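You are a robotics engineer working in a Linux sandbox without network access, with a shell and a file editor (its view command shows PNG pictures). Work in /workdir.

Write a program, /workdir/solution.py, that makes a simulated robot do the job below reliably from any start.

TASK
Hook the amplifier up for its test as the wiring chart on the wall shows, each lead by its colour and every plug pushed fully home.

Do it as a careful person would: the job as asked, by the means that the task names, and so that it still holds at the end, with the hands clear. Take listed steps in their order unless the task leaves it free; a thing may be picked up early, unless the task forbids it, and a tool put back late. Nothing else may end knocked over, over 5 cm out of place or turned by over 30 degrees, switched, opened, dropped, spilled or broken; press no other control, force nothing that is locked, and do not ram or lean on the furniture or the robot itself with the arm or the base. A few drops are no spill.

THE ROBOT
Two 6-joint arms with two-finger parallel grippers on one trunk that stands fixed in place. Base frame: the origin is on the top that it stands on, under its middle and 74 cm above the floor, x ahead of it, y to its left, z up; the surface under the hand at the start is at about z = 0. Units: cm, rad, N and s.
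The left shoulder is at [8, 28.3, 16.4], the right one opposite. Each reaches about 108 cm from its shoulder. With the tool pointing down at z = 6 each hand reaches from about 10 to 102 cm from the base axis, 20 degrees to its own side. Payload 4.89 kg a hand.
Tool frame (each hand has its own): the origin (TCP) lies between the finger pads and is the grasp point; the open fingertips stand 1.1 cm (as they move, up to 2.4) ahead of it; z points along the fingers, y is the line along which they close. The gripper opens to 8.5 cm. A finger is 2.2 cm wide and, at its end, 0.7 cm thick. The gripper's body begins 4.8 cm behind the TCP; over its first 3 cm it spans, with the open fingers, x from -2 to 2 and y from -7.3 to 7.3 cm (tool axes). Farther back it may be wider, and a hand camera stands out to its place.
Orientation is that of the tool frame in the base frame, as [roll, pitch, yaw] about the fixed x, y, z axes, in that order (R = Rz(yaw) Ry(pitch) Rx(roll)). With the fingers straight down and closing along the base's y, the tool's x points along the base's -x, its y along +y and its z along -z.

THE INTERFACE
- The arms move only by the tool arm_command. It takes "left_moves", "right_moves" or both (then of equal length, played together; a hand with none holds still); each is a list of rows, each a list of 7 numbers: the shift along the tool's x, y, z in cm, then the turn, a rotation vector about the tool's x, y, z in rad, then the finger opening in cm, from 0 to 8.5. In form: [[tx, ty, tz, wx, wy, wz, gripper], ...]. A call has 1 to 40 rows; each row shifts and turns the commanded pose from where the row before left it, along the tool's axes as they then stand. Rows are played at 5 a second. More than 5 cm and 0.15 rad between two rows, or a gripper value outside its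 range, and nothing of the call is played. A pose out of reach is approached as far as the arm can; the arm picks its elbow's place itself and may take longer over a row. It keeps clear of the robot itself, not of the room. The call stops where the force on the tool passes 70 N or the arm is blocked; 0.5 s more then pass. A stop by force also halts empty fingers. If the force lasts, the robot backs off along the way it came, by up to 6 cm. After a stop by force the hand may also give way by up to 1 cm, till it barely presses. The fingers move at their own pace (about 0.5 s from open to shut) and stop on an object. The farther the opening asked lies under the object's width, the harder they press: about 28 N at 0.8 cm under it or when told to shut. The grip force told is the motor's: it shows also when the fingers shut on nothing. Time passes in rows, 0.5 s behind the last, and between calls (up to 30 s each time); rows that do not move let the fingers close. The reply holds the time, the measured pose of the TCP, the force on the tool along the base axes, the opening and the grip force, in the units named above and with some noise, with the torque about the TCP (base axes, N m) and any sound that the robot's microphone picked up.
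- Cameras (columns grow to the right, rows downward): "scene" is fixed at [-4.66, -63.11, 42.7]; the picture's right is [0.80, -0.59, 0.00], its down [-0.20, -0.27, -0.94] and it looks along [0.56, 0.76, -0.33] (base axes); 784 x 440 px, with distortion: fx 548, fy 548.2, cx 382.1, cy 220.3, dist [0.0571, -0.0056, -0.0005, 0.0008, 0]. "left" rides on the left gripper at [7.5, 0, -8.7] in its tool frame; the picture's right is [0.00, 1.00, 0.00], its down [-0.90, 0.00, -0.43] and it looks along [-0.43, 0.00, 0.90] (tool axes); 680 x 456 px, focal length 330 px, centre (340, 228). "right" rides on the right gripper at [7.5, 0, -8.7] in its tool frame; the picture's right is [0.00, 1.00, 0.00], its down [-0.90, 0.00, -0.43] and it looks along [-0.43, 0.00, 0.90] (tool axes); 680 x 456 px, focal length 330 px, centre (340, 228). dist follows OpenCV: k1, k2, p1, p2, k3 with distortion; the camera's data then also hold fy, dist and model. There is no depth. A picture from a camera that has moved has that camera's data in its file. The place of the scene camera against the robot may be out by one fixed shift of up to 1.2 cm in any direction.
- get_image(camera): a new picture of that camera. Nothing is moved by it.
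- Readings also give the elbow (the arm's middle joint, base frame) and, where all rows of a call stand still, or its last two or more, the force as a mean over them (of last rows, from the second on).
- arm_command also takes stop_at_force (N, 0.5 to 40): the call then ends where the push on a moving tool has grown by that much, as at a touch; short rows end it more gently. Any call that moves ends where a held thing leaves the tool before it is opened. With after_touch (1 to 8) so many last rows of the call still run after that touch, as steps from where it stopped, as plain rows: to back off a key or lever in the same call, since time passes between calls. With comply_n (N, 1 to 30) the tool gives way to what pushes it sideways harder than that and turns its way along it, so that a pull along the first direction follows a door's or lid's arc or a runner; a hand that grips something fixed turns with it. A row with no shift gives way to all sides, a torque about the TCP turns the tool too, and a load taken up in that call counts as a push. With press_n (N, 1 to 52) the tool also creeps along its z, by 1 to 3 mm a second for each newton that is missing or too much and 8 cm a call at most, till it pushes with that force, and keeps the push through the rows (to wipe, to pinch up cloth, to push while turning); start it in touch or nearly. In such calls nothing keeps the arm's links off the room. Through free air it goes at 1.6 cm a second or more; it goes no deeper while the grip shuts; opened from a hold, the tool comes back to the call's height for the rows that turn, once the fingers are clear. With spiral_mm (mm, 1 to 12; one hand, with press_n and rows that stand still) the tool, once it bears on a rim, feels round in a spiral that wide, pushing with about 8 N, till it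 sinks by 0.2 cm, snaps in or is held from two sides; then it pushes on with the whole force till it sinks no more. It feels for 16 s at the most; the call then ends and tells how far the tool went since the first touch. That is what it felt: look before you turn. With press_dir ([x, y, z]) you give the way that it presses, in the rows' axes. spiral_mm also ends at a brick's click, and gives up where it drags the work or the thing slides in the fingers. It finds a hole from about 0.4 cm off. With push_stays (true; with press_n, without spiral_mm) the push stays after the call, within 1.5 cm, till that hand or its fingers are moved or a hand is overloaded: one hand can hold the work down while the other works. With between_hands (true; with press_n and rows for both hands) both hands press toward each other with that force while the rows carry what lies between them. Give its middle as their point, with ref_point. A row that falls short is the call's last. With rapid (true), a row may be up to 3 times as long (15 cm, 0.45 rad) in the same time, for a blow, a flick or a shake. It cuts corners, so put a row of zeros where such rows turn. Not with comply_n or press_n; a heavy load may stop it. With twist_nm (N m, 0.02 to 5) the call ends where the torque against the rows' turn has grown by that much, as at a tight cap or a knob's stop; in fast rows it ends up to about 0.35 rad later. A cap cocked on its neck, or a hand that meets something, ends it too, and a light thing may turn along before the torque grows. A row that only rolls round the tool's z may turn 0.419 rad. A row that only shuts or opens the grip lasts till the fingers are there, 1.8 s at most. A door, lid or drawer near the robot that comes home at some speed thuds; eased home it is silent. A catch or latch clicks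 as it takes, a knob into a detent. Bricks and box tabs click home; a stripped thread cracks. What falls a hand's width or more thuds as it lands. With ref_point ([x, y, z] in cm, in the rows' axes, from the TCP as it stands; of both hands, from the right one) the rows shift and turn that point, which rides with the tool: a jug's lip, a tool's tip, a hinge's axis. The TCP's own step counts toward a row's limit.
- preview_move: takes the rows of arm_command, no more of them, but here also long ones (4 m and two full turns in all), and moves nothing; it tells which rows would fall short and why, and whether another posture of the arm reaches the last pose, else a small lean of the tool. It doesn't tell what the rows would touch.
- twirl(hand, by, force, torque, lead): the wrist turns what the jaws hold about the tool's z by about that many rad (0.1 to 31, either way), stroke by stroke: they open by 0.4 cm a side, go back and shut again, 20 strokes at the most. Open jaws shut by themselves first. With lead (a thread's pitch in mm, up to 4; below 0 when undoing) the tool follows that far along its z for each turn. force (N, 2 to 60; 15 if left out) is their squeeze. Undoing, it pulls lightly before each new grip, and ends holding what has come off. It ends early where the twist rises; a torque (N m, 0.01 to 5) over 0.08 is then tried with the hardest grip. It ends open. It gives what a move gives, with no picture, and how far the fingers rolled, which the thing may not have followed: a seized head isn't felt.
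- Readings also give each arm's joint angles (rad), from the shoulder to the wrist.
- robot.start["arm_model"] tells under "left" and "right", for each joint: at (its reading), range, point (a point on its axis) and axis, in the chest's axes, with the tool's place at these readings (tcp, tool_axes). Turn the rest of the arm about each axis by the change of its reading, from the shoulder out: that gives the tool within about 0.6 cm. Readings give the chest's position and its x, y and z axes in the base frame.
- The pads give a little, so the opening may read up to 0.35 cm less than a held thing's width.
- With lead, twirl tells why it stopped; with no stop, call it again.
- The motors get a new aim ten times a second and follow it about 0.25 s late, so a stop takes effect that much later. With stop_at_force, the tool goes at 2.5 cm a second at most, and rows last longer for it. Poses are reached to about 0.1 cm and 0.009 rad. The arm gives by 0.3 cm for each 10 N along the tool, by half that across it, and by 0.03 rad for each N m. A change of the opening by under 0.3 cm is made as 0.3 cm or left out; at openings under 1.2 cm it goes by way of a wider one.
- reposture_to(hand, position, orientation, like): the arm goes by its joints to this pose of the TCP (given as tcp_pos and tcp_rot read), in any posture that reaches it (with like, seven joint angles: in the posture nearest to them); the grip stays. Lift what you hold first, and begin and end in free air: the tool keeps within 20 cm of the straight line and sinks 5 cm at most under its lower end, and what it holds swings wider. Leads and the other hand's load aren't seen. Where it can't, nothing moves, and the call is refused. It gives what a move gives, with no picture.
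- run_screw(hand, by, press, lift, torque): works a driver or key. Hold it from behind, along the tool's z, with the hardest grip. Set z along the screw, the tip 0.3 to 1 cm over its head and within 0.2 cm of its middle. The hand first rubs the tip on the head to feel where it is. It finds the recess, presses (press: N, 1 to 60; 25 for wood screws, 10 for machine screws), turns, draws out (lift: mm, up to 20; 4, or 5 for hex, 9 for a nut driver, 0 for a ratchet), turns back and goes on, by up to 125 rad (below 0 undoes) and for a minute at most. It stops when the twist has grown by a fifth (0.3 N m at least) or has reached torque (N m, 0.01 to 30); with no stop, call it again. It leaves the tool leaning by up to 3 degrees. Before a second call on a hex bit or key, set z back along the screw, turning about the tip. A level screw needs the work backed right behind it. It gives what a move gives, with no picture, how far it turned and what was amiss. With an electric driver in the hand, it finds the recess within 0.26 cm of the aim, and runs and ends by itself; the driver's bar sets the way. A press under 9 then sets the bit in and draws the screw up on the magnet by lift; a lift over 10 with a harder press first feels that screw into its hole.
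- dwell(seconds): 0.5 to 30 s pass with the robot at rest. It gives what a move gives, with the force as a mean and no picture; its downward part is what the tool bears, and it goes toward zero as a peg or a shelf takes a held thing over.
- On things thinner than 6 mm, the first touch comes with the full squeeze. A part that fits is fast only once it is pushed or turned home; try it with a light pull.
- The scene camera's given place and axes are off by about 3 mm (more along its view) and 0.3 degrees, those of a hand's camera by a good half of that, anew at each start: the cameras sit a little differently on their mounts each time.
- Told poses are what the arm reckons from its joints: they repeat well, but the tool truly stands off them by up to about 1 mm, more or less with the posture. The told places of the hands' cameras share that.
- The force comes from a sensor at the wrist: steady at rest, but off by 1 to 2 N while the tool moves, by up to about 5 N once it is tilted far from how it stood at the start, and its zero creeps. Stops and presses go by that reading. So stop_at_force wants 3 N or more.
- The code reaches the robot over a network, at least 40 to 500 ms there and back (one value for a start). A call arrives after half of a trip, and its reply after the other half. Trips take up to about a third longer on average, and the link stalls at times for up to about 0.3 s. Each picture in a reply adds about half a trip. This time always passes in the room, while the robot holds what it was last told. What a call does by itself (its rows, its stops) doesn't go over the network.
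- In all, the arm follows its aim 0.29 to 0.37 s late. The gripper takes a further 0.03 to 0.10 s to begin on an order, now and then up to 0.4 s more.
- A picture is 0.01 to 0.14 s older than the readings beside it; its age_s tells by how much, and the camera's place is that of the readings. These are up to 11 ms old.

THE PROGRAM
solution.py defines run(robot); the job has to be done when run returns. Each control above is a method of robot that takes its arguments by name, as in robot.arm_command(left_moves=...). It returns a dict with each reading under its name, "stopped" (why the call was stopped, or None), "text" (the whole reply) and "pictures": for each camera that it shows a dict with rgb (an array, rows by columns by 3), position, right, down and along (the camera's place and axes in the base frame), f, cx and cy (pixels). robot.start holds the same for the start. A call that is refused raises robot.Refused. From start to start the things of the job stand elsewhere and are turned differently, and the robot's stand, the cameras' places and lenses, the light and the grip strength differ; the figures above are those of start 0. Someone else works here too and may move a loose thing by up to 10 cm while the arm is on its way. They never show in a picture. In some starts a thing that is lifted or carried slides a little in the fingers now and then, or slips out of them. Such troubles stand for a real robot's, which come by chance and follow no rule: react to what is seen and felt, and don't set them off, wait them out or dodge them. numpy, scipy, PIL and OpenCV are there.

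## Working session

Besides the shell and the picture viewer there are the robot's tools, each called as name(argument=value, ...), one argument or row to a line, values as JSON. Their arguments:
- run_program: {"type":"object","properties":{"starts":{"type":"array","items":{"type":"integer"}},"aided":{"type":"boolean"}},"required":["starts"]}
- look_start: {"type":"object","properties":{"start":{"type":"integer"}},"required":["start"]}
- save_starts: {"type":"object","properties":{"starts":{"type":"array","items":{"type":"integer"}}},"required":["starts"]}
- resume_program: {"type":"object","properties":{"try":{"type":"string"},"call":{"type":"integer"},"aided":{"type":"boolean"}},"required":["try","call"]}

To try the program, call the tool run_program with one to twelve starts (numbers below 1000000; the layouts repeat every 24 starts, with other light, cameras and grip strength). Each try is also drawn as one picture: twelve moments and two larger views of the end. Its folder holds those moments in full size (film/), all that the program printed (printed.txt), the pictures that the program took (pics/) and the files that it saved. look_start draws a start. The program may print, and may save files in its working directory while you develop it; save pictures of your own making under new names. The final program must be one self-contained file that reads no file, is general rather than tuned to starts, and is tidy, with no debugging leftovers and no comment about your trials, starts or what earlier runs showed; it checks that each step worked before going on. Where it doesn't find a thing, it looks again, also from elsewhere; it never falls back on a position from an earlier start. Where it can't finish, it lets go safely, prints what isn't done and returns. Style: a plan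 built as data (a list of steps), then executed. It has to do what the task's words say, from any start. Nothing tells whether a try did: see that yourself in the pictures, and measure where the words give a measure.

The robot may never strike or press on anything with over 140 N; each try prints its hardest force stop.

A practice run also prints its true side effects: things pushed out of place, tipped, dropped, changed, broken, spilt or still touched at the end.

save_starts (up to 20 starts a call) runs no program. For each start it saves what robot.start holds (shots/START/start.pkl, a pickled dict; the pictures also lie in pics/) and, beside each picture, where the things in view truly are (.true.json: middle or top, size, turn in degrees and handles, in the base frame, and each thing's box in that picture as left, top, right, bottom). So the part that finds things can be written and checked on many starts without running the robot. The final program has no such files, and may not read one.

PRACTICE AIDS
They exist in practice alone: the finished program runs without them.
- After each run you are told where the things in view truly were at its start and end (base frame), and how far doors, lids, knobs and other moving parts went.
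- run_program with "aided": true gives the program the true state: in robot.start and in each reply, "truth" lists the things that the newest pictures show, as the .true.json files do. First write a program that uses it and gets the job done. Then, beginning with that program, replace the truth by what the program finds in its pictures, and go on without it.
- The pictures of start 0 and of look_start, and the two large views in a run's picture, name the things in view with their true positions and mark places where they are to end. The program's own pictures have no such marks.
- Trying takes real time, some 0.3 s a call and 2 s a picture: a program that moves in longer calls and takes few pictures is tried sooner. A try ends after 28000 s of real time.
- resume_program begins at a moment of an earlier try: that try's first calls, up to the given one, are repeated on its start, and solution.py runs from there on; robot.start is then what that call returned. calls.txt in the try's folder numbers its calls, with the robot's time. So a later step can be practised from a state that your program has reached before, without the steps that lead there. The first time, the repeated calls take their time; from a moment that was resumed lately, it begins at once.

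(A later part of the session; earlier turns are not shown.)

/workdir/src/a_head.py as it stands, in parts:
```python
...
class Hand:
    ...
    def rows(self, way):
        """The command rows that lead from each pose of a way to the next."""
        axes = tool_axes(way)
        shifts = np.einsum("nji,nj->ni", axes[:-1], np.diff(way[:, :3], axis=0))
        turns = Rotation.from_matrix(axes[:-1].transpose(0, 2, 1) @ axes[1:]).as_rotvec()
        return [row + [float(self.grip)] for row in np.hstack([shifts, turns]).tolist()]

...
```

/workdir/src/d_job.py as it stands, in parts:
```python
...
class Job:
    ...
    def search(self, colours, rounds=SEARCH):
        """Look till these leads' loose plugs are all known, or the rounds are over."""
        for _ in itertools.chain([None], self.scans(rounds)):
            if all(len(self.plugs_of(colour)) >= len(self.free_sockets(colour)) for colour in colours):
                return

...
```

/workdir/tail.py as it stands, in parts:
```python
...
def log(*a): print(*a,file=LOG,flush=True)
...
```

```bash
cd /workdir; sed -n '/FISH black 434/,/\[446\]/p' runs/033_start156/log.txt | cut -c1-420 | tail -9;  sed -n '/inspect missing/,$p' runs/033_start143/log.txt | cut -c1-130 | head; python - <<'E'
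import glob,re,numpy as np,collections
R=collections.defaultdict(list)
for f in sorted(glob.glob('runs/02[27]_*/log.txt')+glob.glob('runs/033_*/log.txt')):
    L=open(f).read().split('\n'); cur=None; rows=[]
    for l in L:
        if l.startswith('note press'): cur=int(l.split()[2])
        elif l.startswith('prof') and cur is not None:
            p=[(float(a),int(b),s) for a,b,s in re.findall(r'(-?\d+\.\d+):(-?\d+)(\*?):',l)]
            x,F,_=p[-2]; rows.append((cur,x,F,any(s for *_,s in p))); cur=None
    g=[l.split()[2] for l in L if l.startswith('gap')][:12]; m=np.nanmedian([np.nan if x=='None' else float(x) for x in g])
    print(f[5:-8],'face %.2f'%float(re.search(r'survey \S+ \[ *(\S+)','\n'.join(L))[1]),'gap %.2f'%m,' '.join('%d:%.2f@%d%s'%(s,x,F,'*'*h) for s,x,F,h in rows)) if rows else 0
E
```

```text
  [436] t=1061 (2) n=1 {'stop_at_force': 12.0} [31.8  19.51 16.06] F [1.8, -1.3, -1.1] o 1.57 
  [437] pic
loose black(30.9,16.2,-35;0.71) black(32.3,18.1,-9;0.64)
  [440] t=1068 (4) n=8 {'stop_at_force': 12.0} [24.28 20.98  9.06] F [1.4, -1.1, -1.1] o 1.84 
  [441] t=1072 (7) n=14 {'stop_at_force': 8} [24.26 21.    2.62] F [0.7, -0.5, 5.2] o 1.84 
  [442] t=1073 (4) n=1  [24.26 21.01  2.58] F [0.9, -0.4, 8.1] o 1.87 
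  [443] t=1075 (4) n=1  [24.19 21.    2.49] F [1.6, -2.1, -0.6] o 0.36 stopped in row 1 (left hand): the force on the tool passed its limit at 78 N (the readings left_mean force: [-0.13, -0.44, 9.07]
  [444] t=1076 (3) n=4 {'stop_at_force': 12.0} [24.18 21.04  3.2 ] F [1.1, -1.1, -1.5] o 0.23 stopped in row 1 (left hand): the held thing left the tool; the commanded pose is now the 
  [446] t=1083 (17) n=4 {'stop_at_force': 12.0} [19.19  9.06  8.92] F [0.9, -1.0, -1.4] o 0.23 
note inspect missing []
  [577] t=1219 (20) n=18 {'stop_at_force': 12.0} [33.79 44.85 34.29] F [-0.1, 0.1, 1.4] o 2.37 
  [579] t=1220 (1) n=1 {'stop_at_force': 12.0} [33.78 44.72 34.87] F [-0.3, 0.4, 1.3] o 2.37 
  [581] t=1226 (4) n=4 {'stop_at_force': 12.0} [42.08 39.62 26.11] F [0.2, 0.3, 0.5] o 2.37 
  [582] pic
  [584] t=1243 (11) n=10 {'stop_at_force': 12.0} [42.24 -0.22 26.1 ] F [0.0, 0.7, 0.2] o 2.37 
  [585] pic
022_start103 face 47.38 gap -0.08 1:0.72@0
022_start106 face 47.35 gap -0.08 9:0.06@26*
022_start108 face 42.45 gap -0.08 4:-0.01@25*
022_start110 face 47.46 gap -0.04 1:-0.01@26*
027_start101 face 42.34 gap -0.06 9:0.15@49 6:0.16@49 3:0.15@48
027_start104 face 47.29 gap -0.08 9:0.20@50 6:0.17@52
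027_start105 face 42.38 gap -0.12 9:-0.02@49 6:-0.01@50 5:0.00@30*
027_start111 face 42.24 gap -0.08 9:0.18@53 6:0.16@50 4:0.16@25*
027_start116 face 42.46 gap -0.06 9:-0.01@51 6:0.01@26* 3:-0.02@30*
027_start117 face 47.44 gap -0.12 9:-0.02@52 6:-0.02@51 7:-0.01@53
027_start119 face 47.27 gap -0.08 9:0.21@50 6:0.20@51
027_start121 face 47.36 gap -0.08 9:0.11@48 6:0.14@48
027_start126 face 47.32 gap -0.08 9:0.04@49 6:-0.01@33*
027_start127 face 47.40 gap -0.08 9:0.02@30* 6:0.08@49
027_start130 face 47.54 gap -0.10 9:-0.02@47 6:-0.03@50
027_start132 face 42.34 gap -0.02 9:0.16@55 6:0.13@50
033_start141 face 47.46 gap -0.08 9:-0.04@32* 6:-0.05@25* 0:-0.01@25* 3:0.74@0 3:0.01@47
033_start143 face 47.32 gap -0.08 9:0.10@53 6:0.12@53
033_start144 face 47.33 gap -0.08 9:0.15@47 6:0.15@47
033_start146 face 47.31 gap -0.04 9:0.10@48 6:0.08@50 5:0.77@0
033_start147 face 47.31 gap -0.06 9:0.16@49 6:0.13@52
033_start148 face 47.24 gap -0.10 9:0.16@52 6:0.15@29*
033_start149 face 42.26 gap -0.04 9:0.18@48 6:0.18@48 3:-0.75@50
033_start155 face 47.28 gap -0.08 9:0.08@50 6:0.08@48
033_start156 face 42.49 gap -0.06 6:-0.03@51 9:-0.09@52
033_start157 face 42.46 gap -0.08 9:0.00@51 6:-0.01@51
033_start158 face 47.45 gap -0.08 9:-0.02@50 6:-0.03@49 2:-0.14@47* 2:-0.13@49
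033_start159 face 42.44 gap -0.04 9:0.06@53 6:0.07@52 5:0.07@28*
```

```bash
cd /workdir; ls; wc -l src/*.py; cat src/a_head.py
```

```text
base.py
cam.py
cmp.py
cmp2.py
col.py
decide.py
dev.py
ev.sh
exp.py
exp1.py
held.py
kin.py
lib.py
look.py
maps.py
mk.sh
mont.py
mrot.py
old
pics
res.py
runs
shots
solution.py
src
start0
tail.py
top.py
under.py
v
  348 src/a_head.py
  143 src/b_see.py
  170 src/c_plugs.py
  201 src/c_plugs2.py
  552 src/d_job.py
 1414 total
"""Hook the amplifier up as the wiring chart shows.

The left hand does the work and the right one is parked. A hand pose is the array
[x, y, z, heading, tilt, roll] (cm, rad): with all angles zero the fingers point down and
close along y; heading turns about the vertical, tilt swings the fingertips ahead along the
heading and roll swings them to its left.
"""
import copy
import itertools
from collections import Counter
from contextlib import contextmanager, suppress
from dataclasses import dataclass, replace
from functools import cached_property, partial

import cv2
import numpy as np
from scipy import ndimage
from scipy.optimize import least_squares
from scipy.spatial.transform import Rotation

# Plugs (cm): radius of the body and length of the pin, by the colour of the lead.
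PLUGS = {"blue": (0.75, 2.9), "green": (0.75, 2.9), "black": (0.6, 0.9),
         "white": (0.6, 1.3), "red": (0.6, 1.3), "yellow": (0.6, 1.3)}
BODY, SLEEVE = 2.9, 1.0
CORD, CORD_WIDTH = 36.0, 0.45

# Sockets from left to right, on the chart as on the bench, with the height of their housings.
SOCKETS = [("LEFT IN", 12.8), ("TONE L", 9.4), ("TONE R", 9.4), ("SPK L", 9.4), ("IN L", 9.4),
           ("IN R", 9.4), ("DC IN", 9.4), ("MON", 9.4), ("SPK R", 9.4), ("12 V OUT", 9.4),
           ("LEVEL IN", 12.8), ("RIGHT IN", 12.8)]
RING_RADII = (0.42, 1.03)
RING_HEIGHT = 4.0       # first guess; the survey measures it
ROW_LENGTH = 82.0       # the housings stand within this of the side wall
BACK_WALL = 27.0        # behind the housings' fronts

# The robot.
POST = 6.0              # radius of the post between its arms
DOWN = np.diag([-1.0, 1.0, -1.0])
CAMERA_AT = np.array([7.5, 0.0, -8.7])
CAMERA_AXES = np.array([[0.0, -0.903, -0.43], [1.0, 0.0, 0.0], [0.0, -0.43, 0.903]])
FROM_ABOVE = np.array([0.0, -0.18, 0.0])    # tool angles at which the free rows look straight down
FREE_ROWS = 252         # picture rows that the fingers never cover
PARKED = np.array([[40.0, -40.0, 40.0, -0.4, 0.0, 0.0], [27.0, -80.0, 38.0, -1.0, 0.0, 0.0]])
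# Views of the sockets: how far from the wall to aim, the tool's heading, tilt and roll, the distance.
SURVEY = [(14, 0.5, 0.45, 0.0, 27), (22, 0.0, 0.3, 0.35, 24), (34, -0.4, 0.55, 0.0, 26),
          (44, 0.5, 0.7, -0.2, 24), (56, 0.0, 0.35, 0.0, 22), (70, -0.5, 0.65, 0.1, 24),
          (68, 0.4, 0.5, 0.0, 28)]
# A look that fails is repeated from elsewhere: so much farther along the row, turned and farther off.
ELSEWHERE = [(0, 0.0, 0), (3, 0.15, -2), (-3, -0.15, 3)]
# Rounds of looking for plugs: how far before the housings, from how far, and the least score.
CLEARLY = 0.48
SEARCH = [(13, 34, CLEARLY), (22, 28, CLEARLY), (6, 24, 0.38)]
# Tries at carrying a plug: how much higher than usual, and the tug (N) at which to stop.
CARRYING = [(0.0, 9.0), (7.0, 11.0), (2.0, 13.0)]
TUG = 12.0              # N at which the empty hand stops once there are leads that can catch it
GIVE = np.array([0.0, 0.014, 0.022])     # cm for each N of sideways force on a plug going in
FIRM = 18.0             # N with which a plug is pushed on after its snap
TRIES, ROUNDS = 5, 4    # of each step, and of the whole plan
ROLLS = np.arange(0, 0.62, 0.06)        # about a plug's axis, to keep the wrist off the side wall
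HANDY = 3.0             # a hold that costs no more is taken without looking for other ways
AWKWARD = 5.0           # where all holds cost more, the lead is first lifted out by its cord
PAD = 2.2               # a finger's width
TIP_HEIGHT = 0.06       # of the fingertips over the bench at a grasp
SLACK = 1.1             # the fingers open by so much more than a plug is thick
WIDE = 8.5              # the widest opening
TRAVEL_HEIGHT = 6.0     # fingertips stay over this, clear of seated plugs and their cords


class Setback(Exception):
    """A step did not work out; the hand is free and the step may be tried again."""


class Caught(Setback):
    """The lead in the hand is held back by something."""


# ---------------------------------------------------------------- geometry

def tool_axes(pose):
    """Rotation matrices of one or many poses."""
    pose = np.asarray(pose, float)
    angles = np.stack([pose[..., 3], pose[..., 5], -pose[..., 4]], -1).reshape(-1, 3)
    turn = Rotation.from_euler("ZXY", angles).as_matrix() @ DOWN
    return turn.reshape(pose.shape[:-1] + (3, 3))


def poses_with(point_in_tool, at, angles):
    """Poses with these angles that bring a point of the tool to a place."""
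    poses = np.concatenate([np.zeros_like(angles, float), angles], -1)
    poses[..., :3] = at - np.einsum("...ij,...j->...i", tool_axes(poses), point_in_tool)
    return poses


def shifted(pose, shift):
    return np.asarray(pose, float) + np.concatenate([shift, np.zeros_like(shift)], -1)


def level(heading):
    """Level unit vectors along the headings."""
    heading = np.asarray(heading, float)
    return np.stack([np.cos(heading), np.sin(heading), np.zeros_like(heading)], -1)


def bearing(vectors):
    return np.arctan2(vectors[..., 1], vectors[..., 0])


def nearest(points, point):
    return np.linalg.norm(points - point, axis=-1).min()


def wrapped(angle):
    return (angle + np.pi) % (2 * np.pi) - np.pi


def grid(*axes):
    """All combinations of the axes' values, one in each row."""
    return np.stack(np.meshgrid(*axes, indexing="ij"), -1).reshape(-1, len(axes)).astype(float)


def plane(xs, ys, zs):
    """Points of a plane, as rows by columns by 3; one of the three is a single number."""
    return np.stack(np.meshgrid(xs, ys, zs, indexing="ij"), -1).squeeze()


def fingertip(opening):
    """How far the fingertips stand ahead of the TCP."""
    return np.sqrt(5.75 ** 2 - (opening / 2 - 0.57) ** 2) - 3.3


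def hand_outline(opening):
    """Points on the outside of the gripper and its camera, in the tool frame."""
    half, tip = opening / 2, fingertip(opening)
    knuckle = 6.4 + 0.07 * opening
    side = [(x, y, tip - back) for back in (0.0, 0.9, 1.8, 2.7, 3.6) for x in (-1.1, 0.0, 1.1)
            for y in (half, half + 0.75 + 0.22 * back)]
    linkage = ((half + 1.0, tip - 4.2), (half + 3.0, tip - 4.6), (half + 3.3, tip - 5.5),
               ((half + 3.3 + knuckle) / 2, -4.8), (knuckle, -6.2), (knuckle, -7.5), (5.5, -9.5))
    side += [(x * (2.0 if y < 4.5 else 1.6), y, z) for x in (-1, 1) for y, z in linkage]
    side += [(x, 1.4, z) for x in (-2.0, 2.0) for z in (-3.5, -5.0, -6.5, -8.0)]
    side += [(4.0 * np.cos(a), 4.0 * np.sin(a), z) for a in np.linspace(0, np.pi, 5)
             for z in (-9.8, -12.0, -15.0)]
    side += [(x, 2.2, z) for x in (-3.5, -5.7) for z in (-8.4, -10.3, -12.3)]
    side += [(x, 1.6, z) for x, z in ((6.5, -9.3), (8.8, -8.2), (10.0, -10.8), (7.5, -12.0))]
    side = np.array(side)
    return np.vstack([side, side * [1, -1, 1]])


def placed(outline, poses):
    """Points of the tool frame in the base frame, at each pose."""
    return poses[..., None, :3] + outline @ np.swapaxes(tool_axes(poses), -1, -2)


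def raised(pose, outline, extra=0.0):
    """The pose moved straight up to the height of travel, or so much higher."""
    lowest = placed(outline, pose)[..., 2].min(-1)
    return shifted(pose, np.multiply.outer(np.maximum(TRAVEL_HEIGHT + 0.5 + extra - lowest, 0), [0, 0, 1]))


class Room:
    """What the left arm has to keep clear of: bench, walls, housings, seated plugs, the robot."""

    def __init__(self, start):
        joints = np.array(start["arm_model"]["left"]["point"]) + start["chest position"]
        self.shoulder = joints[0]
        self.upper_offset = np.linalg.norm(joints[1] - joints[0])
        self.wall = self.face = None
        self.sockets = None     # their centres, once surveyed
        self.seated = {}        # socket index -> colour

    def arm(self, poses):
        """Balls (centres, radii) of the arm's root, outer links and elbow; and which poses are in reach."""
        upper, fore, across, wrist_link, hand_link = 42.5, 39.2, 12.7, 10.0, 24.2
        along = tool_axes(poses)[:, :, 2]
        wrist3 = poses[:, :3] - hand_link * along
        out = wrist3 - self.shoulder
        span = np.hypot(out[:, 0], out[:, 1])
        pan = np.arctan2(out[:, 1], out[:, 0]) + np.arcsin(np.minimum(1, (across + 0.7) / span))
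        ahead, right, up = level(pan), level(pan - np.pi / 2), np.array([0.0, 0.0, 1.0])
        link = np.cross(right, along)
        bend = np.linalg.norm(link, axis=1)
        link /= bend[:, None]
        wrist2 = wrist3 - wrist_link * link
        wrist1 = wrist2 - across * right
        far, high = np.sum((wrist1 - self.shoulder) * ahead, 1), wrist1[:, 2] - self.shoulder[2]
        reach = np.hypot(far, high)
        opening = np.clip((upper ** 2 + reach ** 2 - fore ** 2) / (2 * upper * reach), -1, 1)
        rise = (np.arctan2(high, far) + np.arccos(opening))[:, None]
        upper_arm = upper * (np.cos(rise) * ahead + np.sin(rise) * up)
        elbow = self.shoulder + 0.7 * right + upper_arm
        root = [(self.shoulder + 0 * right + up * z, r) for z, r in ((-12, 7.5), (-6, 6.2), (2, 6.2))]
        root += [(self.shoulder + right * s, 6.2) for s in (5, 10, 16)]
        root += [(self.shoulder + right * self.upper_offset + upper_arm * s, 5.3)
                 for s in (0.1, 0.2, 0.3, 0.4, 0.5, 0.6)]
        outer = [(wrist1 + right * s, 4.7 if s < 0 else 4.2) for s in (-2.5, 2, 7, 12)]
        outer += [(wrist2 + link * s, 4.2) for s in (-2, 2, 6, 10)]
        outer += [(wrist3 + along * s, 4.2) for s in (-2, 3, 8)]
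        joint = [(elbow, 5.6), (elbow - 2.0 * right - 6.4 * ahead, 0.0)]
        able = ((span > across + 4) & (bend > 0.4) & (reach > 14.5) & (reach < upper + fore - 2)
                & (rise[:, 0] < np.radians(175)) & (np.abs(poses[:, 3]) < 2.75))
        return [(np.stack([c for c, _ in balls], 1), np.array([r for _, r in balls]))
                for balls in (root, outer, joint)] + [able]

    def without(self, socket):
        """The room as it would be with that socket empty."""
        room = copy.copy(self)
        room.seated = {index: colour for index, colour in self.seated.items() if index != socket}
        return room

    def distance(self, points):
        """How far points are from the walls, the post, the housings and the seated plugs."""
        x, y, z = np.moveaxis(points, -1, 0)
        gap = np.min([self.wall - y, self.face + BACK_WALL - x, np.hypot(x, y) - POST], 0)
        if self.sockets is None:
            return np.minimum(gap, np.maximum(self.face - x, z - max(h for _, h in SOCKETS)))
        for index, (centre, (_, height)) in enumerate(zip(self.sockets, SOCKETS)):
            aside = np.abs(y - centre[1])
            gap = np.minimum(gap, np.maximum(np.maximum(centre[0] - x, z - height), aside - 5.0))
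            if index in self.seated:
                before = centre[0] - x - BODY
                radius = np.interp(before, [0, SLEEVE, SLEEVE + 3], [PLUGS[self.seated[index]][0], 0.25, -0.2])
                off = np.hypot(aside, np.maximum(z - centre[2], 0)) - radius
                gap = np.minimum(gap, np.where(before < SLEEVE + 3, off, np.inf))
        return gap

    def margin(self, poses, outline, floor=-0.5):
        """Room to spare at each pose: below 0 it must not be taken, from 1 on it is ample."""
        poses = np.atleast_2d(poses)
        (root, root_r), (outer, outer_r), (elbow, elbow_r), able = self.arm(poses)
        hand = placed(outline, poses)
        own = np.linalg.norm(outer[:, :, None] - root[:, None], axis=-1) - outer_r[:, None] - root_r
        own_hand = np.linalg.norm(hand[:, ::3, None] - root[:, None], axis=-1) - root_r
        spare = np.min([(self.distance(outer) - outer_r).min(1) - 0.6,
                        (self.distance(elbow) - elbow_r).min(1) - 1.0,
                        (self.distance(hand).min(1) - 0.2) / 0.4,
                        (own.min((1, 2)) - 1.2) / 2.0,
                        (own_hand.min((1, 2)) - 1.5) / 3.5], 0)
        return np.where(able & (hand[..., 2].min(1) >= floor), spare, -10.0)

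    def landing_margin(self, poses, outline):
        """Room to spare at each pose and over it at the height of travel."""
        return np.minimum(self.margin(poses, outline), self.margin(raised(poses, outline), outline))

    def farthest(self, way, outline):
        """The last pose of a way up to which there is room."""
        spare = np.minimum.accumulate(self.landing_margin(way, outline))
        return way[spare >= min(spare[0], 0)][-1]

    def over(self, pose, outline, extra):
        """The pose raised to the height of travel, and by as much of extra as there is room for."""
        return self.farthest(raised(pose, outline, np.linspace(0, extra, 8)), outline)

    def line_margin(self, starts, ends, outline, floor=-0.5, samples=12):
        """The least margin along straight ways between poses."""
        starts, ends = np.broadcast_arrays(np.atleast_2d(starts), np.atleast_2d(ends))
        share = np.linspace(0, 1, samples + 1)[1:, None, None]
        way = (starts + share * (ends - starts)).reshape(-1, 6)
        return self.margin(way, outline, floor).reshape(samples, -1).min(0)

    def routes(self, start, goal, outline):
        """Ways from start to goal as lists of poses: the straight one, then ever wider detours."""
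        ends = np.array([start, goal])
        floor = min(TRAVEL_HEIGHT, placed(outline, ends)[..., 2].min()) - 0.5
        need = min(0.7, self.margin(ends, outline).min() - 0.15)
        if self.line_margin(start, goal, outline, floor, 24)[0] >= need:
            yield [goal]
        draw = np.random.default_rng(0)
        for size in (0.5, 1.0, 1.5, 2.5, 4.0):
            detour = (draw.normal(size=(120, 6)) * [2.5, 2.5, 2, 0.15, 0.1, 0.1] + [1, -2, 1.5, 0, 0, 0]) * size
            share = draw.uniform(0.05, 0.95, (120, 1))
            vias = start + share * (goal - start) + detour
            vias = vias[np.argsort(np.linalg.norm(detour * [1, 1, 1, 8, 15, 15], axis=1))]
            for via in vias[self.margin(vias, outline, floor) > 1]:
                if self.line_margin([start, via], [via, goal], outline, floor, 18).min() >= need:
                    yield [via, goal]
                    break


# ---------------------------------------------------------------- moving

class Hand:
    """One arm with its gripper, moved along straight lines between poses."""

    def __init__(self, robot, name):
        self.robot, self.name = robot, name
        self.grip = WIDE        # the opening asked for
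        self.snaps = 0          # how many have been heard
        self.note(robot.start)

    def note(self, reply):
        turn = Rotation.from_euler("xyz", reply[self.name + "_tcp_rot"]).as_matrix()
        heading, roll, pitch = Rotation.from_matrix(turn @ DOWN).as_euler("ZXY")
        self.pose = np.array([*reply[self.name + "_tcp_pos"], heading, -pitch, roll])
        self.opening = reply[self.name + "_opening"]
        self.force = np.array(reply[self.name + "_force"])
        return reply

    def play(self, rows, **options):
        reply = self.robot.arm_command(**{self.name + "_moves": rows}, **options)
        self.snaps += any(line.startswith("heard") and "snap" in line for line in reply["text"].splitlines())
        return self.note(reply)

    def rows(self, way):
        """The command rows that lead from each pose of a way to the next."""
        axes = tool_axes(way)
        shifts = np.einsum("nji,nj->ni", axes[:-1], np.diff(way[:, :3], axis=0))
        turns = Rotation.from_matrix(axes[:-1].transpose(0, 2, 1) @ axes[1:]).as_rotvec()
        return [row + [float(self.grip)] for row in np.hstack([shifts, turns]).tolist()]

    def way(self, goals, step, turn=0.11):
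        """Poses from here straight through the goals, at most step cm and turn rad apart."""
        way = [self.pose]
        for goal in np.atleast_2d(goals):
            change = goal - way[-1]
            count = int(max(np.linalg.norm(change[:3]) / step, np.linalg.norm(change[3:]) / turn)) + 1
            way += list(way[-1] + np.linspace(0, 1, count + 1)[1:, None] * change)
        return np.array(way)

    def can_reach(self, goals):
        rows = self.rows(self.way(goals, 15.0, 0.5))
        return "fall short" not in self.robot.preview_move(**{self.name + "_moves": rows})["text"]

    def move(self, goals, step=4.0, **options):
        """Go straight through one or more poses, till the end or a stop."""
        way = self.way(goals, step)
        for first in range(0, len(way) - 1, 40):
            reply = self.play(self.rows(way[first:first + 41]), **options)
            if reply["stopped"]:
                break
        return reply

    def stand(self, rows=1, **options):
        return self.play([[0.0] * 6 + [float(self.grip)]] * rows, **options)

    def nudge(self, shift, angles=None):
        """Shift the commanded pose, and make up for what a load has turned the hand from these angles."""
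        goal = np.concatenate([self.pose[:3] + shift, self.pose[3:] if angles is None else angles])
        return self.play(self.rows(np.array([self.pose, goal])))

        self.grip = opening
        return self.stand()

    def is_at(self, goal):
        error = np.abs(self.pose - goal)
        return error[:3].max() < 0.4 and error[3:].max() < 0.04
```

```bash
cd /workdir; cat src/d_job.py
```

```text
# ---------------------------------------------------------------- the job

class Job:
    """What is known of the bench, and the steps that the plan is made of."""

    def __init__(self, robot):
        self.robot = robot
        self.hand = Hand(robot, "left")
        self.rest = self.hand.pose
        self.room = Room(robot.start)
        self.mount = np.zeros(6)
        self.chart = None       # the lead's colour for each socket
        self.order = []         # in which the leads are connected
        self.loose = []         # the loose plugs as last seen
        self.home = set()       # the sockets whose plugs have snapped home
        self.doubtful = set()   # the sockets whose plugs do not look so
        self.misses = []        # where the fingers have failed to take hold
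        self.fruitless = 0      # how many goes at a plug there have been since one went in
        self.caught = set()     # the leads that could not be carried by a plug when last tried

    def travel(self, goal, outline=None, **options):
        """Go to a pose through free air, with the outline given if the hand holds something."""
        hand, yield_to_pull = self.hand, partial(self.give_way, outline)
        if outline is None:
            outline, yield_to_pull = hand_outline(hand.opening), self.shed
        if self.room.seated:
            options.setdefault("stop_at_force", TUG)
        for route in self.room.routes(hand.pose, goal, outline):
            if hand.can_reach(route):
                if hand.move(route, **options)["stopped"]:
                    yield_to_pull(hand.force)
                if not hand.is_at(goal):
                    raise Setback("the arm was held up on its way")
                return
        raise Setback("no clear way for the arm")

    def edge(self, shift, outline, step=1.0):
        """Move gently by a shift, or by as much of it as there is room for; tell whether nothing held it up."""
        way = shifted(self.hand.pose, np.outer(np.linspace(0, 1, 20), shift))
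        return not self.hand.move(self.room.farthest(way, outline), step, stop_at_force=6)["stopped"]

    def give_way(self, outline, pull):
        """Follow a cord's pull a little and sink, so that it goes slack."""
        high = placed(outline, self.hand.pose)[:, 2].min() - TRAVEL_HEIGHT - 0.5
        self.edge(4 * level(bearing(pull)) - [0, 0, np.clip(high, 0, 8)], outline)

    def shed(self, pull):
        """Get a cord off the empty fingers: open them wide, give way to it and rise straight up."""
        hand = self.hand
        for _ in range(4):
            if self.room.margin(hand.pose, hand_outline(WIDE))[0] > 0:
                hand.set_grip(WIDE)
            self.give_way(hand_outline(hand.grip), pull)
            if self.edge([0, 0, 14], hand_outline(hand.grip)):
                return
            pull = hand.force

    def picture(self):
        return View(self.robot.get_image(camera="left")["pictures"]["left"], self.mount)

    def look_at(self, target, angles, distance):
        """A picture of the target from about this distance, with about these tool angles."""
        choices = grid(np.arange(-0.6, 0.7, 0.3), np.arange(-0.45, 0.31, 0.15), np.arange(-0.15, 0.7, 0.15),
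                       [0, 4, 8], [-0.5, -0.25, 0, 0.25, 0.5])
        choices = choices[np.argsort(choices ** 2 @ [1, 6, 6, 0.01, 3.5])]
        aim = np.column_stack([choices[:, 4], np.full(len(choices), -0.27), np.ones(len(choices))])
        aim *= ((distance + choices[:, 3]) / np.linalg.norm(aim, axis=1))[:, None]
        poses = poses_with(CAMERA_AT + aim @ CAMERA_AXES.T, target, angles + choices[:, :3])
        for batch in np.array_split(poses, 20):
            for pose in batch[self.room.margin(batch, hand_outline(self.hand.opening), TRAVEL_HEIGHT + 1) > 1][:2]:
                try:
                    self.travel(pose)
                    return self.picture()
                except Setback:
                    continue
        raise Setback("no place to look from")

    def park(self):
        right = Hand(self.robot, "right")
        right.move(PARKED)
        if not right.is_at(PARKED[-1]):
            raise Setback("the right arm is not out of the way")

    def find_bench(self):
        """Find the side wall and the housings' fronts, from up where the hand starts."""
        view = self.picture()
        face, edge = bench_ends(view, 0), bench_ends(view, 1)
        if face is None or edge is None:
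            self.hand.move(shifted(self.hand.pose, [0, -4, 2]))
            raise Setback("the ends of the bench are not in sight")
        self.room.face, self.room.wall = face + 0.2, edge + 0.8

    def survey(self):
        """Find the sockets, and with them how the camera sits on the hand."""
        room = self.room
        for along, turn, back in ELSEWHERE:
            views = [self.look_at([room.face, room.wall - aside - along, RING_HEIGHT],
                                  [heading + turn, tilt, roll], distance + back)
                     for aside, heading, tilt, roll, distance in SURVEY]
            found = fit_sockets(views, room.face, room.wall)
            if found:
                room.sockets, self.mount = found
                room.face = room.sockets[:, 0].mean()
                return
        raise Setback("the sockets were not all found")

    def read_chart(self):
        """Read from the chart which lead goes into each socket."""
        x, middle = self.room.face + BACK_WALL, self.room.sockets[:, 1].mean() - 3
        for along, turn, back in ELSEWHERE:
            view = self.look_at([x, middle - along, 30.0], [turn, 1.25, 0.0], 36 + back)
            self.chart = chart_lines(view, x, middle)
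            if self.chart:
                return
        raise Setback("the chart could not be read")

    # Loose plugs

    def sockets_of(self, colour):
        return [socket for socket, wanted in enumerate(self.chart) if wanted == colour]

    def free_sockets(self, colour):
        return [socket for socket in self.sockets_of(colour) if socket not in self.room.seated]

    def plugs_of(self, colour):
        return [plug for plug in self.loose if plug.colour == colour]

    def scan(self, place, distance, least):
        """Look down at a place and note which loose plugs lie there now."""
        room = self.room
        bench = BenchMap(self.look_at([*place[:2], 0.0], FROM_ABOVE, distance), room)
        pixels, loose = bench.view.pixels, []
        for colour in filter(self.free_sockets, PLUGS):
            seated = [pixels(room.sockets[i] - [2, 0, 0]) for i, c in room.seated.items() if c == colour]
            shown = [plug for plug in bench.plugs(colour) if plug.score > least and bench.shows(plug)
                     and all(np.linalg.norm(at - pixels(plug.middle)) > 25 for at in seated)]
            elsewhere = [plug for plug in self.plugs_of(colour) if not bench.shows(plug, 1.0)
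                         and all(np.linalg.norm(plug.middle - other.middle) > 2.5 for other in shown)]
            loose += sorted(shown + elsewhere, key=lambda plug: plug.score < CLEARLY)[:2 - len(seated)]
        self.loose = loose
        return bench

    def scans(self, rounds):
        """Look the bench over, the nearest places first."""
        room = self.room
        for back, distance, least in rounds:
            ys = room.sockets[0, 1] - np.arange(0.25 * distance, ROW_LENGTH - 0.25 * distance, 0.8 * distance)
            for y in sorted(ys, key=lambda y: abs(y - self.hand.pose[1])):
                yield self.scan([room.face - back, y], distance, least)

    def search(self, colours, rounds=SEARCH):
        """Look till these leads' loose plugs are all known, or the rounds are over."""
        for _ in itertools.chain([None], self.scans(rounds)):
            if all(len(self.plugs_of(colour)) >= len(self.free_sockets(colour)) for colour in colours):
                return

    def close_look(self, plug):
        """The plug as it lies now, seen from right above; None if it is not there."""
        for _ in range(3):
            was = plug.middle
            bench = self.scan(plug.points(-BODY - 1.0), 26, min(CLEARLY, max(plug.score - 0.1, 0.28)))
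            shown = [other for other in self.plugs_of(plug.colour) if other.bench is bench]
            if not shown:
                break
            plug = min(shown, key=lambda other: np.linalg.norm(other.middle - was))
            if np.linalg.norm(plug.middle - was) < 3.5:
                return plug
        self.loose = [other for other in self.loose if other.colour != plug.colour]
        return None

    def choose_order(self):
        """Order the leads so that few plugs are under other leads when their turn comes."""
        self.search(PLUGS, SEARCH[:2])
        harm = Counter()
        for first, then in itertools.permutations(PLUGS, 2):
            courses = loops(self.room, self.sockets_of(first))
            left, right = self.room.sockets[self.sockets_of(first), 1]
            for plug in self.plugs_of(then):
                hampered = chance_covered(plug.middle, courses) + 0.4 * (right < plug.middle[1] < left)
                hard_to_see, hard_to_reach = then == "black", ramp(self.room.wall - plug.middle[1], 14, 8)
                harm[first, then] += hampered * (1 + hard_to_see + hard_to_reach)
            for plug in self.plugs_of(first):
                under = plug.bench.clutter(plug.bench.likeness[then], plug.points(-1.8), plug.heading, 4.0, 4.0)
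                harm[first, then] += min(1.2, 2 * under)
        self.order = min(itertools.permutations(PLUGS),
                         key=lambda order: sum(harm[pair] for pair in itertools.combinations(order, 2)))

    def next_pair(self, colour):
        """The plug to be connected next and its socket: the first one is to open the lead's bend."""
        plugs, sockets = sorted(self.plugs_of(colour), key=lambda plug: -plug.middle[1]), self.free_sockets(colour)
        ys = self.room.sockets[sockets, 1]
        if len(plugs) == 1:
            return plugs[0], sockets[np.argmin(abs(ys - plugs[0].middle[1]))]
        spread = [ys[0] - plugs[1].middle[1], plugs[0].middle[1] - ys[1]]
        side = np.argmin(spread) if min(spread) > 5.5 else np.argmax(spread)
        return plugs[side], sockets[side]

    # Handling

    def let_go(self, opening):
        """Open the fingers and rise to the height of travel, with no cord hanging on."""
        hand = self.hand
        hand.set_grip(opening)
        if hand.move(raised(hand.pose, hand_outline(opening)), 2.0, stop_at_force=6)["stopped"]:
            self.shed(hand.force)

    def is_holding(self, hold):
        return -0.3 < self.hand.opening - hold.width < 0.15

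    def with_misses(self, holds):
        """The holds, with those put back that are like one that has failed."""
        return cheapest(replace(hold, cost=hold.cost + 2.5 * sum(np.linalg.norm(hold.take[:2] - miss) < 1.5
                                                                 for miss in self.misses)) for hold in holds)

    @contextmanager
    def taken(self, holds):
        """Take hold in the first way that the arm can manage; let go and rise afterwards."""
        hand = self.hand
        self.misses.append(holds[0].take[:2])
        for hold in holds[:6]:
            above = raised(hold.take, hand_outline(hold.opening))
            if hand.can_reach([above, hold.take]):
                break
        else:
            raise Setback("the plug is out of reach")
        hand.grip = hold.opening
        self.travel(above)
        try:
            hand.move(hold.take, 0.5, stop_at_force=8)
            if hand.pose[2] > hold.take[2] + 0.3:
                raise Setback("something is in the fingers' way")
            if np.abs(hand.pose - hold.take)[:3].max() > 0.08:
                hand.move(hold.take)
            hand.set_grip(0.0)
            if hold.front is None and not self.is_holding(hold):    # a cord may hang higher up
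                hand.set_grip(hold.opening)
                hand.move(shifted(hold.take, [0, 0, 2.0]), stop_at_force=8)
                hand.set_grip(0.0)
            if not self.is_holding(hold):
                raise Setback("the fingers did not take a clean hold")
            self.misses.pop()
            yield hold
        finally:
            self.let_go(hold.width + SLACK)

    def carry(self, hold, goal, harder=0.0):
        """Lift what is held and bring it down to a pose; where its cord catches, go by a higher way."""
        hand, room, outline = self.hand, self.room, hold.outline()
        for extra, tug in (np.array(CARRYING) + [0, harder]).tolist():
            with suppress(Setback):
                hand.move(room.over(hand.pose, outline, extra), 2.0, stop_at_force=tug)
                self.travel(room.over(goal, outline, extra), outline, stop_at_force=tug)
                hand.move(goal, 1.0, stop_at_force=tug)
            if not self.is_holding(hold):
                raise Setback("the lead slipped out of the fingers")
            if hand.is_at(goal):
                return
        raise Caught("the lead could not be carried there")

    def draw_out(self, hold):
        """Draw the held plug back if its front lies under something."""
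        plug, pin = hold.plug, PLUGS[hold.plug.colour][1]
        if plug.bench.clutter(plug.surroundings, plug.points(pin / 2), plug.heading, pin + 1.6, 2.8) > 0.25:
            self.edge([0, 0, 0.2] - (pin + 1.3) * level(plug.heading), hold.outline(), 0.5)

    def lower(self, hold):
        """Bring what is held as near the bench as it gets, so that it does not fall."""
        if self.is_holding(hold):
            self.edge([0, 0, hold.take[2] + 0.5 - self.hand.pose[2]], hold.outline())

    def put_back(self, hold):
        """Lay the held plug down where it came from, or failing that where the hand is."""
        try:
            self.carry(hold, shifted(hold.take, [0, 0, 0.2]))
        except Setback:
            self.lower(hold)

    @contextmanager
    def lifted(self, holds):
        """Take a plug in order to carry it, and put it back if that comes to nothing."""
        with self.taken(holds) as hold:
            try:
                self.draw_out(hold)
                yield hold
            except Setback as setback:
                if isinstance(setback, Caught):
                    self.caught.add(hold.plug.colour)
                if self.is_holding(hold):
                    self.put_back(hold)
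                raise

    def move_aside(self, holds):
        """Bring a plug to another place on the bench, and expect it there."""
        if holds[0].front is None:
            with self.taken([hold for hold in holds if hold.front is None]) as hold:
                self.hand.move([shifted(hold.take, [0, 0, 0.7]), hold.leave], 0.5, stop_at_force=8)
        else:
            with self.lifted([hold for hold in holds if hold.front is not None]) as hold:
                self.carry(hold, hold.leave)
        hold.plug.front = hold.plug.front + (hold.leave - hold.take)[:3] * [1, 1, 0]

    def advance(self, step, free, angles):
        """A step toward the socket that gives way to the sideways load and keeps the hand's angles."""
        hand = self.hand
        return hand.nudge([step, 0, 0] + GIVE * (hand.force - free), (angles + hand.pose[3:]) / 2)

    def enter(self, hold):
        """Bring the pin into the socket under a light push; if it meets the rim, feel round for the hole."""
        hand, pin = self.hand, PLUGS[hold.plug.colour][1]
        inside, ahead = hold.leave[0] - 0.6 * pin, tool_axes(hand.pose)[0].tolist()
        hand.stand(int(8 + 3 * pin), press_n=7, press_dir=ahead)
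        entered = hand.pose[0] > inside
        if not entered:
            text = hand.stand(5, press_n=8, spiral_mm=7, press_dir=ahead)["text"]
            entered = hand.pose[0] > inside or "it sank" in text or "snap" in text
        if not entered and self.is_holding(hold):
            hand.move(shifted(hand.pose, [-pin - 0.7, 0, 0]), 0.5)
            raise Setback("the pin did not find the hole")

    def push(self, home, free, most, snaps):
        """Push to a pose or a little beyond, till one more snap and then firmly; tell how hard it ended."""
        hand, stalled = self.hand, 0
        for _ in range(45):
            heard, force = hand.snaps > snaps, free[0] - hand.force[0]
            self.advance(0.0 if force > most else 0.2, free, home[3:])
            stalled += force > most
            if heard and force > FIRM or stalled > 8 or hand.pose[0] > home[0] + 0.6:
                break
        force = free[0] - hand.force[0]
        self.advance(-0.02 * max(force, 0), free, home[3:])
        return force

    def insert(self, holds, socket):
        """Take a plug, bring it to the socket and push it in as far as the grip allows."""
        hand, pin = self.hand, PLUGS[holds[0].plug.colour][1]
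        with self.lifted(holds) as hold:
            self.carry(hold, shifted(hold.leave, [-pin - 0.7, 0, 0]))
            free, snaps = hand.force, hand.snaps
            self.enter(hold)
            self.loose.remove(hold.plug)
            self.room.seated[socket] = hold.plug.colour
            if self.is_holding(hold):
                self.push(hold.leave, free, 30, snaps)
            if hand.snaps > snaps:
                self.home.add(socket)
            if pin < 1.0:       # so short a pin can snap in askew
                self.doubtful.add(socket)

    def press(self, socket):
        """Push a plug that may not be home yet, with the fingers' edges behind its body."""
        hand, room = self.hand, self.room
        if socket not in room.seated or socket in self.home - self.doubtful:
            return
        radius, pin = PLUGS[room.seated[socket]]
        others, outline = room.without(socket), hand_outline(2 * radius + SLACK)
        homes = poses_with([-BODY - PAD / 2, 0, 1.4], room.sockets[socket], grid([0], [0], ROLLS))
        behind = shifted(homes, [-pin, 0, 0])
        cost = tightness(others, homes, outline) + tightness(others, behind, outline) + ROLLS
        best = np.argmin(cost)
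        if cost[best] == np.inf:
            raise Setback("there is no room behind the plug")
        hand.grip = 2 * radius + SLACK
        self.travel(raised(behind[best], outline))
        try:
            hand.move(behind[best], 0.5, stop_at_force=6)
            if not hand.is_at(behind[best]):
                raise Setback("something is in the fingers' way")
            hand.set_grip(0.85)
            snaps = hand.snaps
            force = self.push(homes[best], hand.force, 46, snaps)
        finally:
            self.let_go(2 * radius + SLACK)
        self.doubtful.discard(socket)
        if hand.snaps > snaps:
            self.home.add(socket)
        elif force < 20:
            self.home.discard(socket)
            del room.seated[socket]
        elif socket not in self.home:
            self.unplug(socket)

    def unplug(self, socket):
        """Pull out a plug that will not go home, and lay it on the bench for a new try."""
        hand, others, colour = self.hand, self.room.without(socket), self.room.seated[socket]
        radius, pin = PLUGS[colour]
        place = others.sockets[socket] * [1, 1, 0] + [-pin - 6, 0, radius]
        plug = Plug(colour, place, 0.0, 1.0, self.scan(place - [4, 0, 0], 26, CLEARLY))
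        holds = into_socket(holds_askew(plug, others, 0.0), others, socket)[:1]
        laid = onto_bench(holds, others, partial(self.unwelcome, plug, []))
        if not laid:
            raise Setback(f"the plug sticks in {SOCKETS[socket][0]}")
        with self.taken([replace(laid[0], take=holds[0].leave)]) as hold:
            out = shifted(hold.take, [-pin - 1.5, 0, 0])
            hand.move(out, 0.2, stop_at_force=30)
            if not hand.is_at(out) or not self.is_holding(hold):
                raise Setback(f"the plug sticks in {SOCKETS[socket][0]}")
            del self.room.seated[socket]
            self.put_back(replace(hold, take=hold.leave))

    # Leads

    def unwelcome(self, plug, first, middles):
        """The cost of a plug's places: under leads that go first, past its partner, its cord on other plugs."""
        cost = 5 * sum(chance_covered(middles, loops(self.room, self.sockets_of(colour))) for colour in first)
        behind = np.arange(2.0, 12.0)[:, None]
        cords = middles[:, None] - behind * [1, 0, 0] + (plug.middle - middles[:, None]) * (behind / 16) ** 2
        for other in self.loose:
            if other is not plug:
                cost = cost + 4 * ramp(np.linalg.norm(cords - other.middle, axis=-1).min(1), 2.6, 1.8)
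            if other is not plug and other.colour == plug.colour:
                side = np.sign(plug.middle[1] - other.middle[1])
                cost = cost + 8 * ramp(side * (middles[:, 1] - other.middle[1]), 3.2, 0.5)
        return cost

    def clear_way(self, colour):
        """Lay aside the loose plugs over which this lead would come to lie."""
        self.loose = []
        self.search(PLUGS, SEARCH[:1])
        courses = loops(self.room, self.sockets_of(colour))
        for plug in [plug for plug in self.loose if plug.colour != colour]:
            plug = chance_covered(plug.middle, courses) > 0.55 and self.close_look(plug)
            if plug:
                first = {colour, *filter(self.free_sockets, self.order[:self.order.index(plug.colour)])}
                unwelcome = partial(self.unwelcome, plug, first)
                holds = onto_bench(holds_on(plug, self.room), self.room, unwelcome)
                if holds and holds[0].cost < min(unwelcome(plug.middle[None])[0], 5):
                    with suppress(Setback):
                        self.move_aside(holds)

    def fish_out(self, colour, plug=None):
        """Lift a lead's loose end into the open by its cord, as its plug is hidden, caught or hard to get at."""
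        room = self.room
        self.caught.discard(colour)

        def remoteness(places):
            if plug:
                return 0.3 * np.abs(np.linalg.norm(places - plug.middle, axis=1) - 9)
            return sum(0.3 * np.abs(np.linalg.norm(places - room.sockets[socket], axis=1) - 28)
                       for socket in self.sockets_of(colour) if socket in room.seated)

        def holds_in(benches):
            holds = self.with_misses(hold for bench in benches
                                     for hold in out_by_the_cord(bench, room, colour, remoteness))
            if not holds:
                raise Setback(f"the {colour} lead's loose end is out of reach")
            return holds

        place = plug.points(-BODY - 3) if plug else holds_in(self.scans(SEARCH[:1]))[0].take
        holds = holds_in([self.scan(place, 26, CLEARLY)])
        if np.linalg.norm(holds[0].take[:2] - place[:2]) > 2.5:
            holds = holds_in([self.scan(holds[0].take, 26, CLEARLY)])
        self.loose = [other for other in self.loose if other.colour != colour]
        with self.taken(holds) as hold:
            self.misses.append(hold.take[:2])
            try:
                self.carry(hold, hold.leave, min(1.5 * self.fruitless, 8))
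            except Caught:
                self.lower(hold)
                raise

    def connect_plug(self, plug, socket):
        """Put a plug into its socket or, if it lies badly for that, bring it to a handier place."""
        room = self.room
        holds = self.with_misses(holds_on(plug, room))
        direct = into_socket(holds, room, socket)
        cost = direct[0].cost - self.fruitless if direct else np.inf
        aside = []
        if cost > HANDY:
            unwelcome = partial(self.unwelcome, plug, [])
            aside = cheapest(onto_bench(holds, room, unwelcome) + self.with_misses(by_the_cord(plug, room, unwelcome)))
        least = min([cost] + [hold.cost for hold in aside])
        self.fruitless += 1
        if plug.colour in self.caught or least > AWKWARD + 2 * self.fruitless or self.fruitless % 5 == 0:
            self.fish_out(plug.colour, plug)
        elif aside and aside[0].cost < cost + 1:
            self.move_aside(aside)
        else:
            self.insert(direct, socket)
            self.press(socket)
            if socket in room.seated:
                self.fruitless = 0

    def connect(self, colour):
        """Bring a lead's loose plugs into their sockets."""
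        missed = False      # whether the last close look found nothing
        for _ in range(12):
            if not self.free_sockets(colour):
                return
            self.search([colour])
            sighted, socket = self.next_pair(colour) if self.plugs_of(colour) else (None, None)
            plug = sighted and self.close_look(sighted)
            if plug:
                self.connect_plug(plug, socket)
            elif missed or not sighted:
                self.fruitless += 1
                self.fish_out(colour)
            missed = not (plug or missed)
        raise Setback(f"the {colour} lead is not connected yet")

    def inspect(self):
        """See from above which sockets have their plugs, and which of these are fully home."""
        room, bench = self.room, None
        for socket, centre in enumerate(room.sockets):
            if bench is None or abs(bench.view.eye[1] - centre[1]) > 8:
                bench = BenchMap(self.look_at(centre - [3, 5, 0], FROM_ABOVE, 24), room, centre[2])
            gap = bench.standoff(self.chart[socket], centre)
            if gap is not None:
                room.seated[socket] = self.chart[socket]
            if socket in self.home and (gap is None or gap > 0.1):
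                self.doubtful.add(socket)

    def withdraw(self):
        self.travel(self.rest)

    def plan(self):
        """The steps for what is left to do."""
        steps = []
        for colour in filter(self.free_sockets, self.order):
            steps += [("clear_way", colour), ("connect", colour)]
        return steps + [("inspect",)] + [("press", socket) for socket in range(len(SOCKETS))] + [("withdraw",)]

    def execute(self, steps, needed=False):
        """Carry the steps out, each with several tries; tell whether all worked."""
        worked = True
        for name, *arguments in steps:
            for _ in range(TRIES):
                try:
                    getattr(self, name)(*arguments)
                    break
                except (Setback, self.robot.Refused) as setback:
                    print(name, *arguments, "-", setback)
            else:
                worked = False
                if needed:
                    break
        return worked


def run(robot):
    job = Job(robot)
    if not job.execute([("park",), ("find_bench",), ("survey",), ("read_chart",), ("choose_order",)], needed=True):
        print("Not done: no lead is connected.")
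        return
    for _ in range(ROUNDS):
        job.execute(job.plan())
        undone = [name for socket, (name, _) in enumerate(SOCKETS) if socket not in job.home - job.doubtful]
        if not undone:
            print("All six leads are connected and every plug is home.")
            return
    print("Not done: no plug is fully home in", ", ".join(undone))
```

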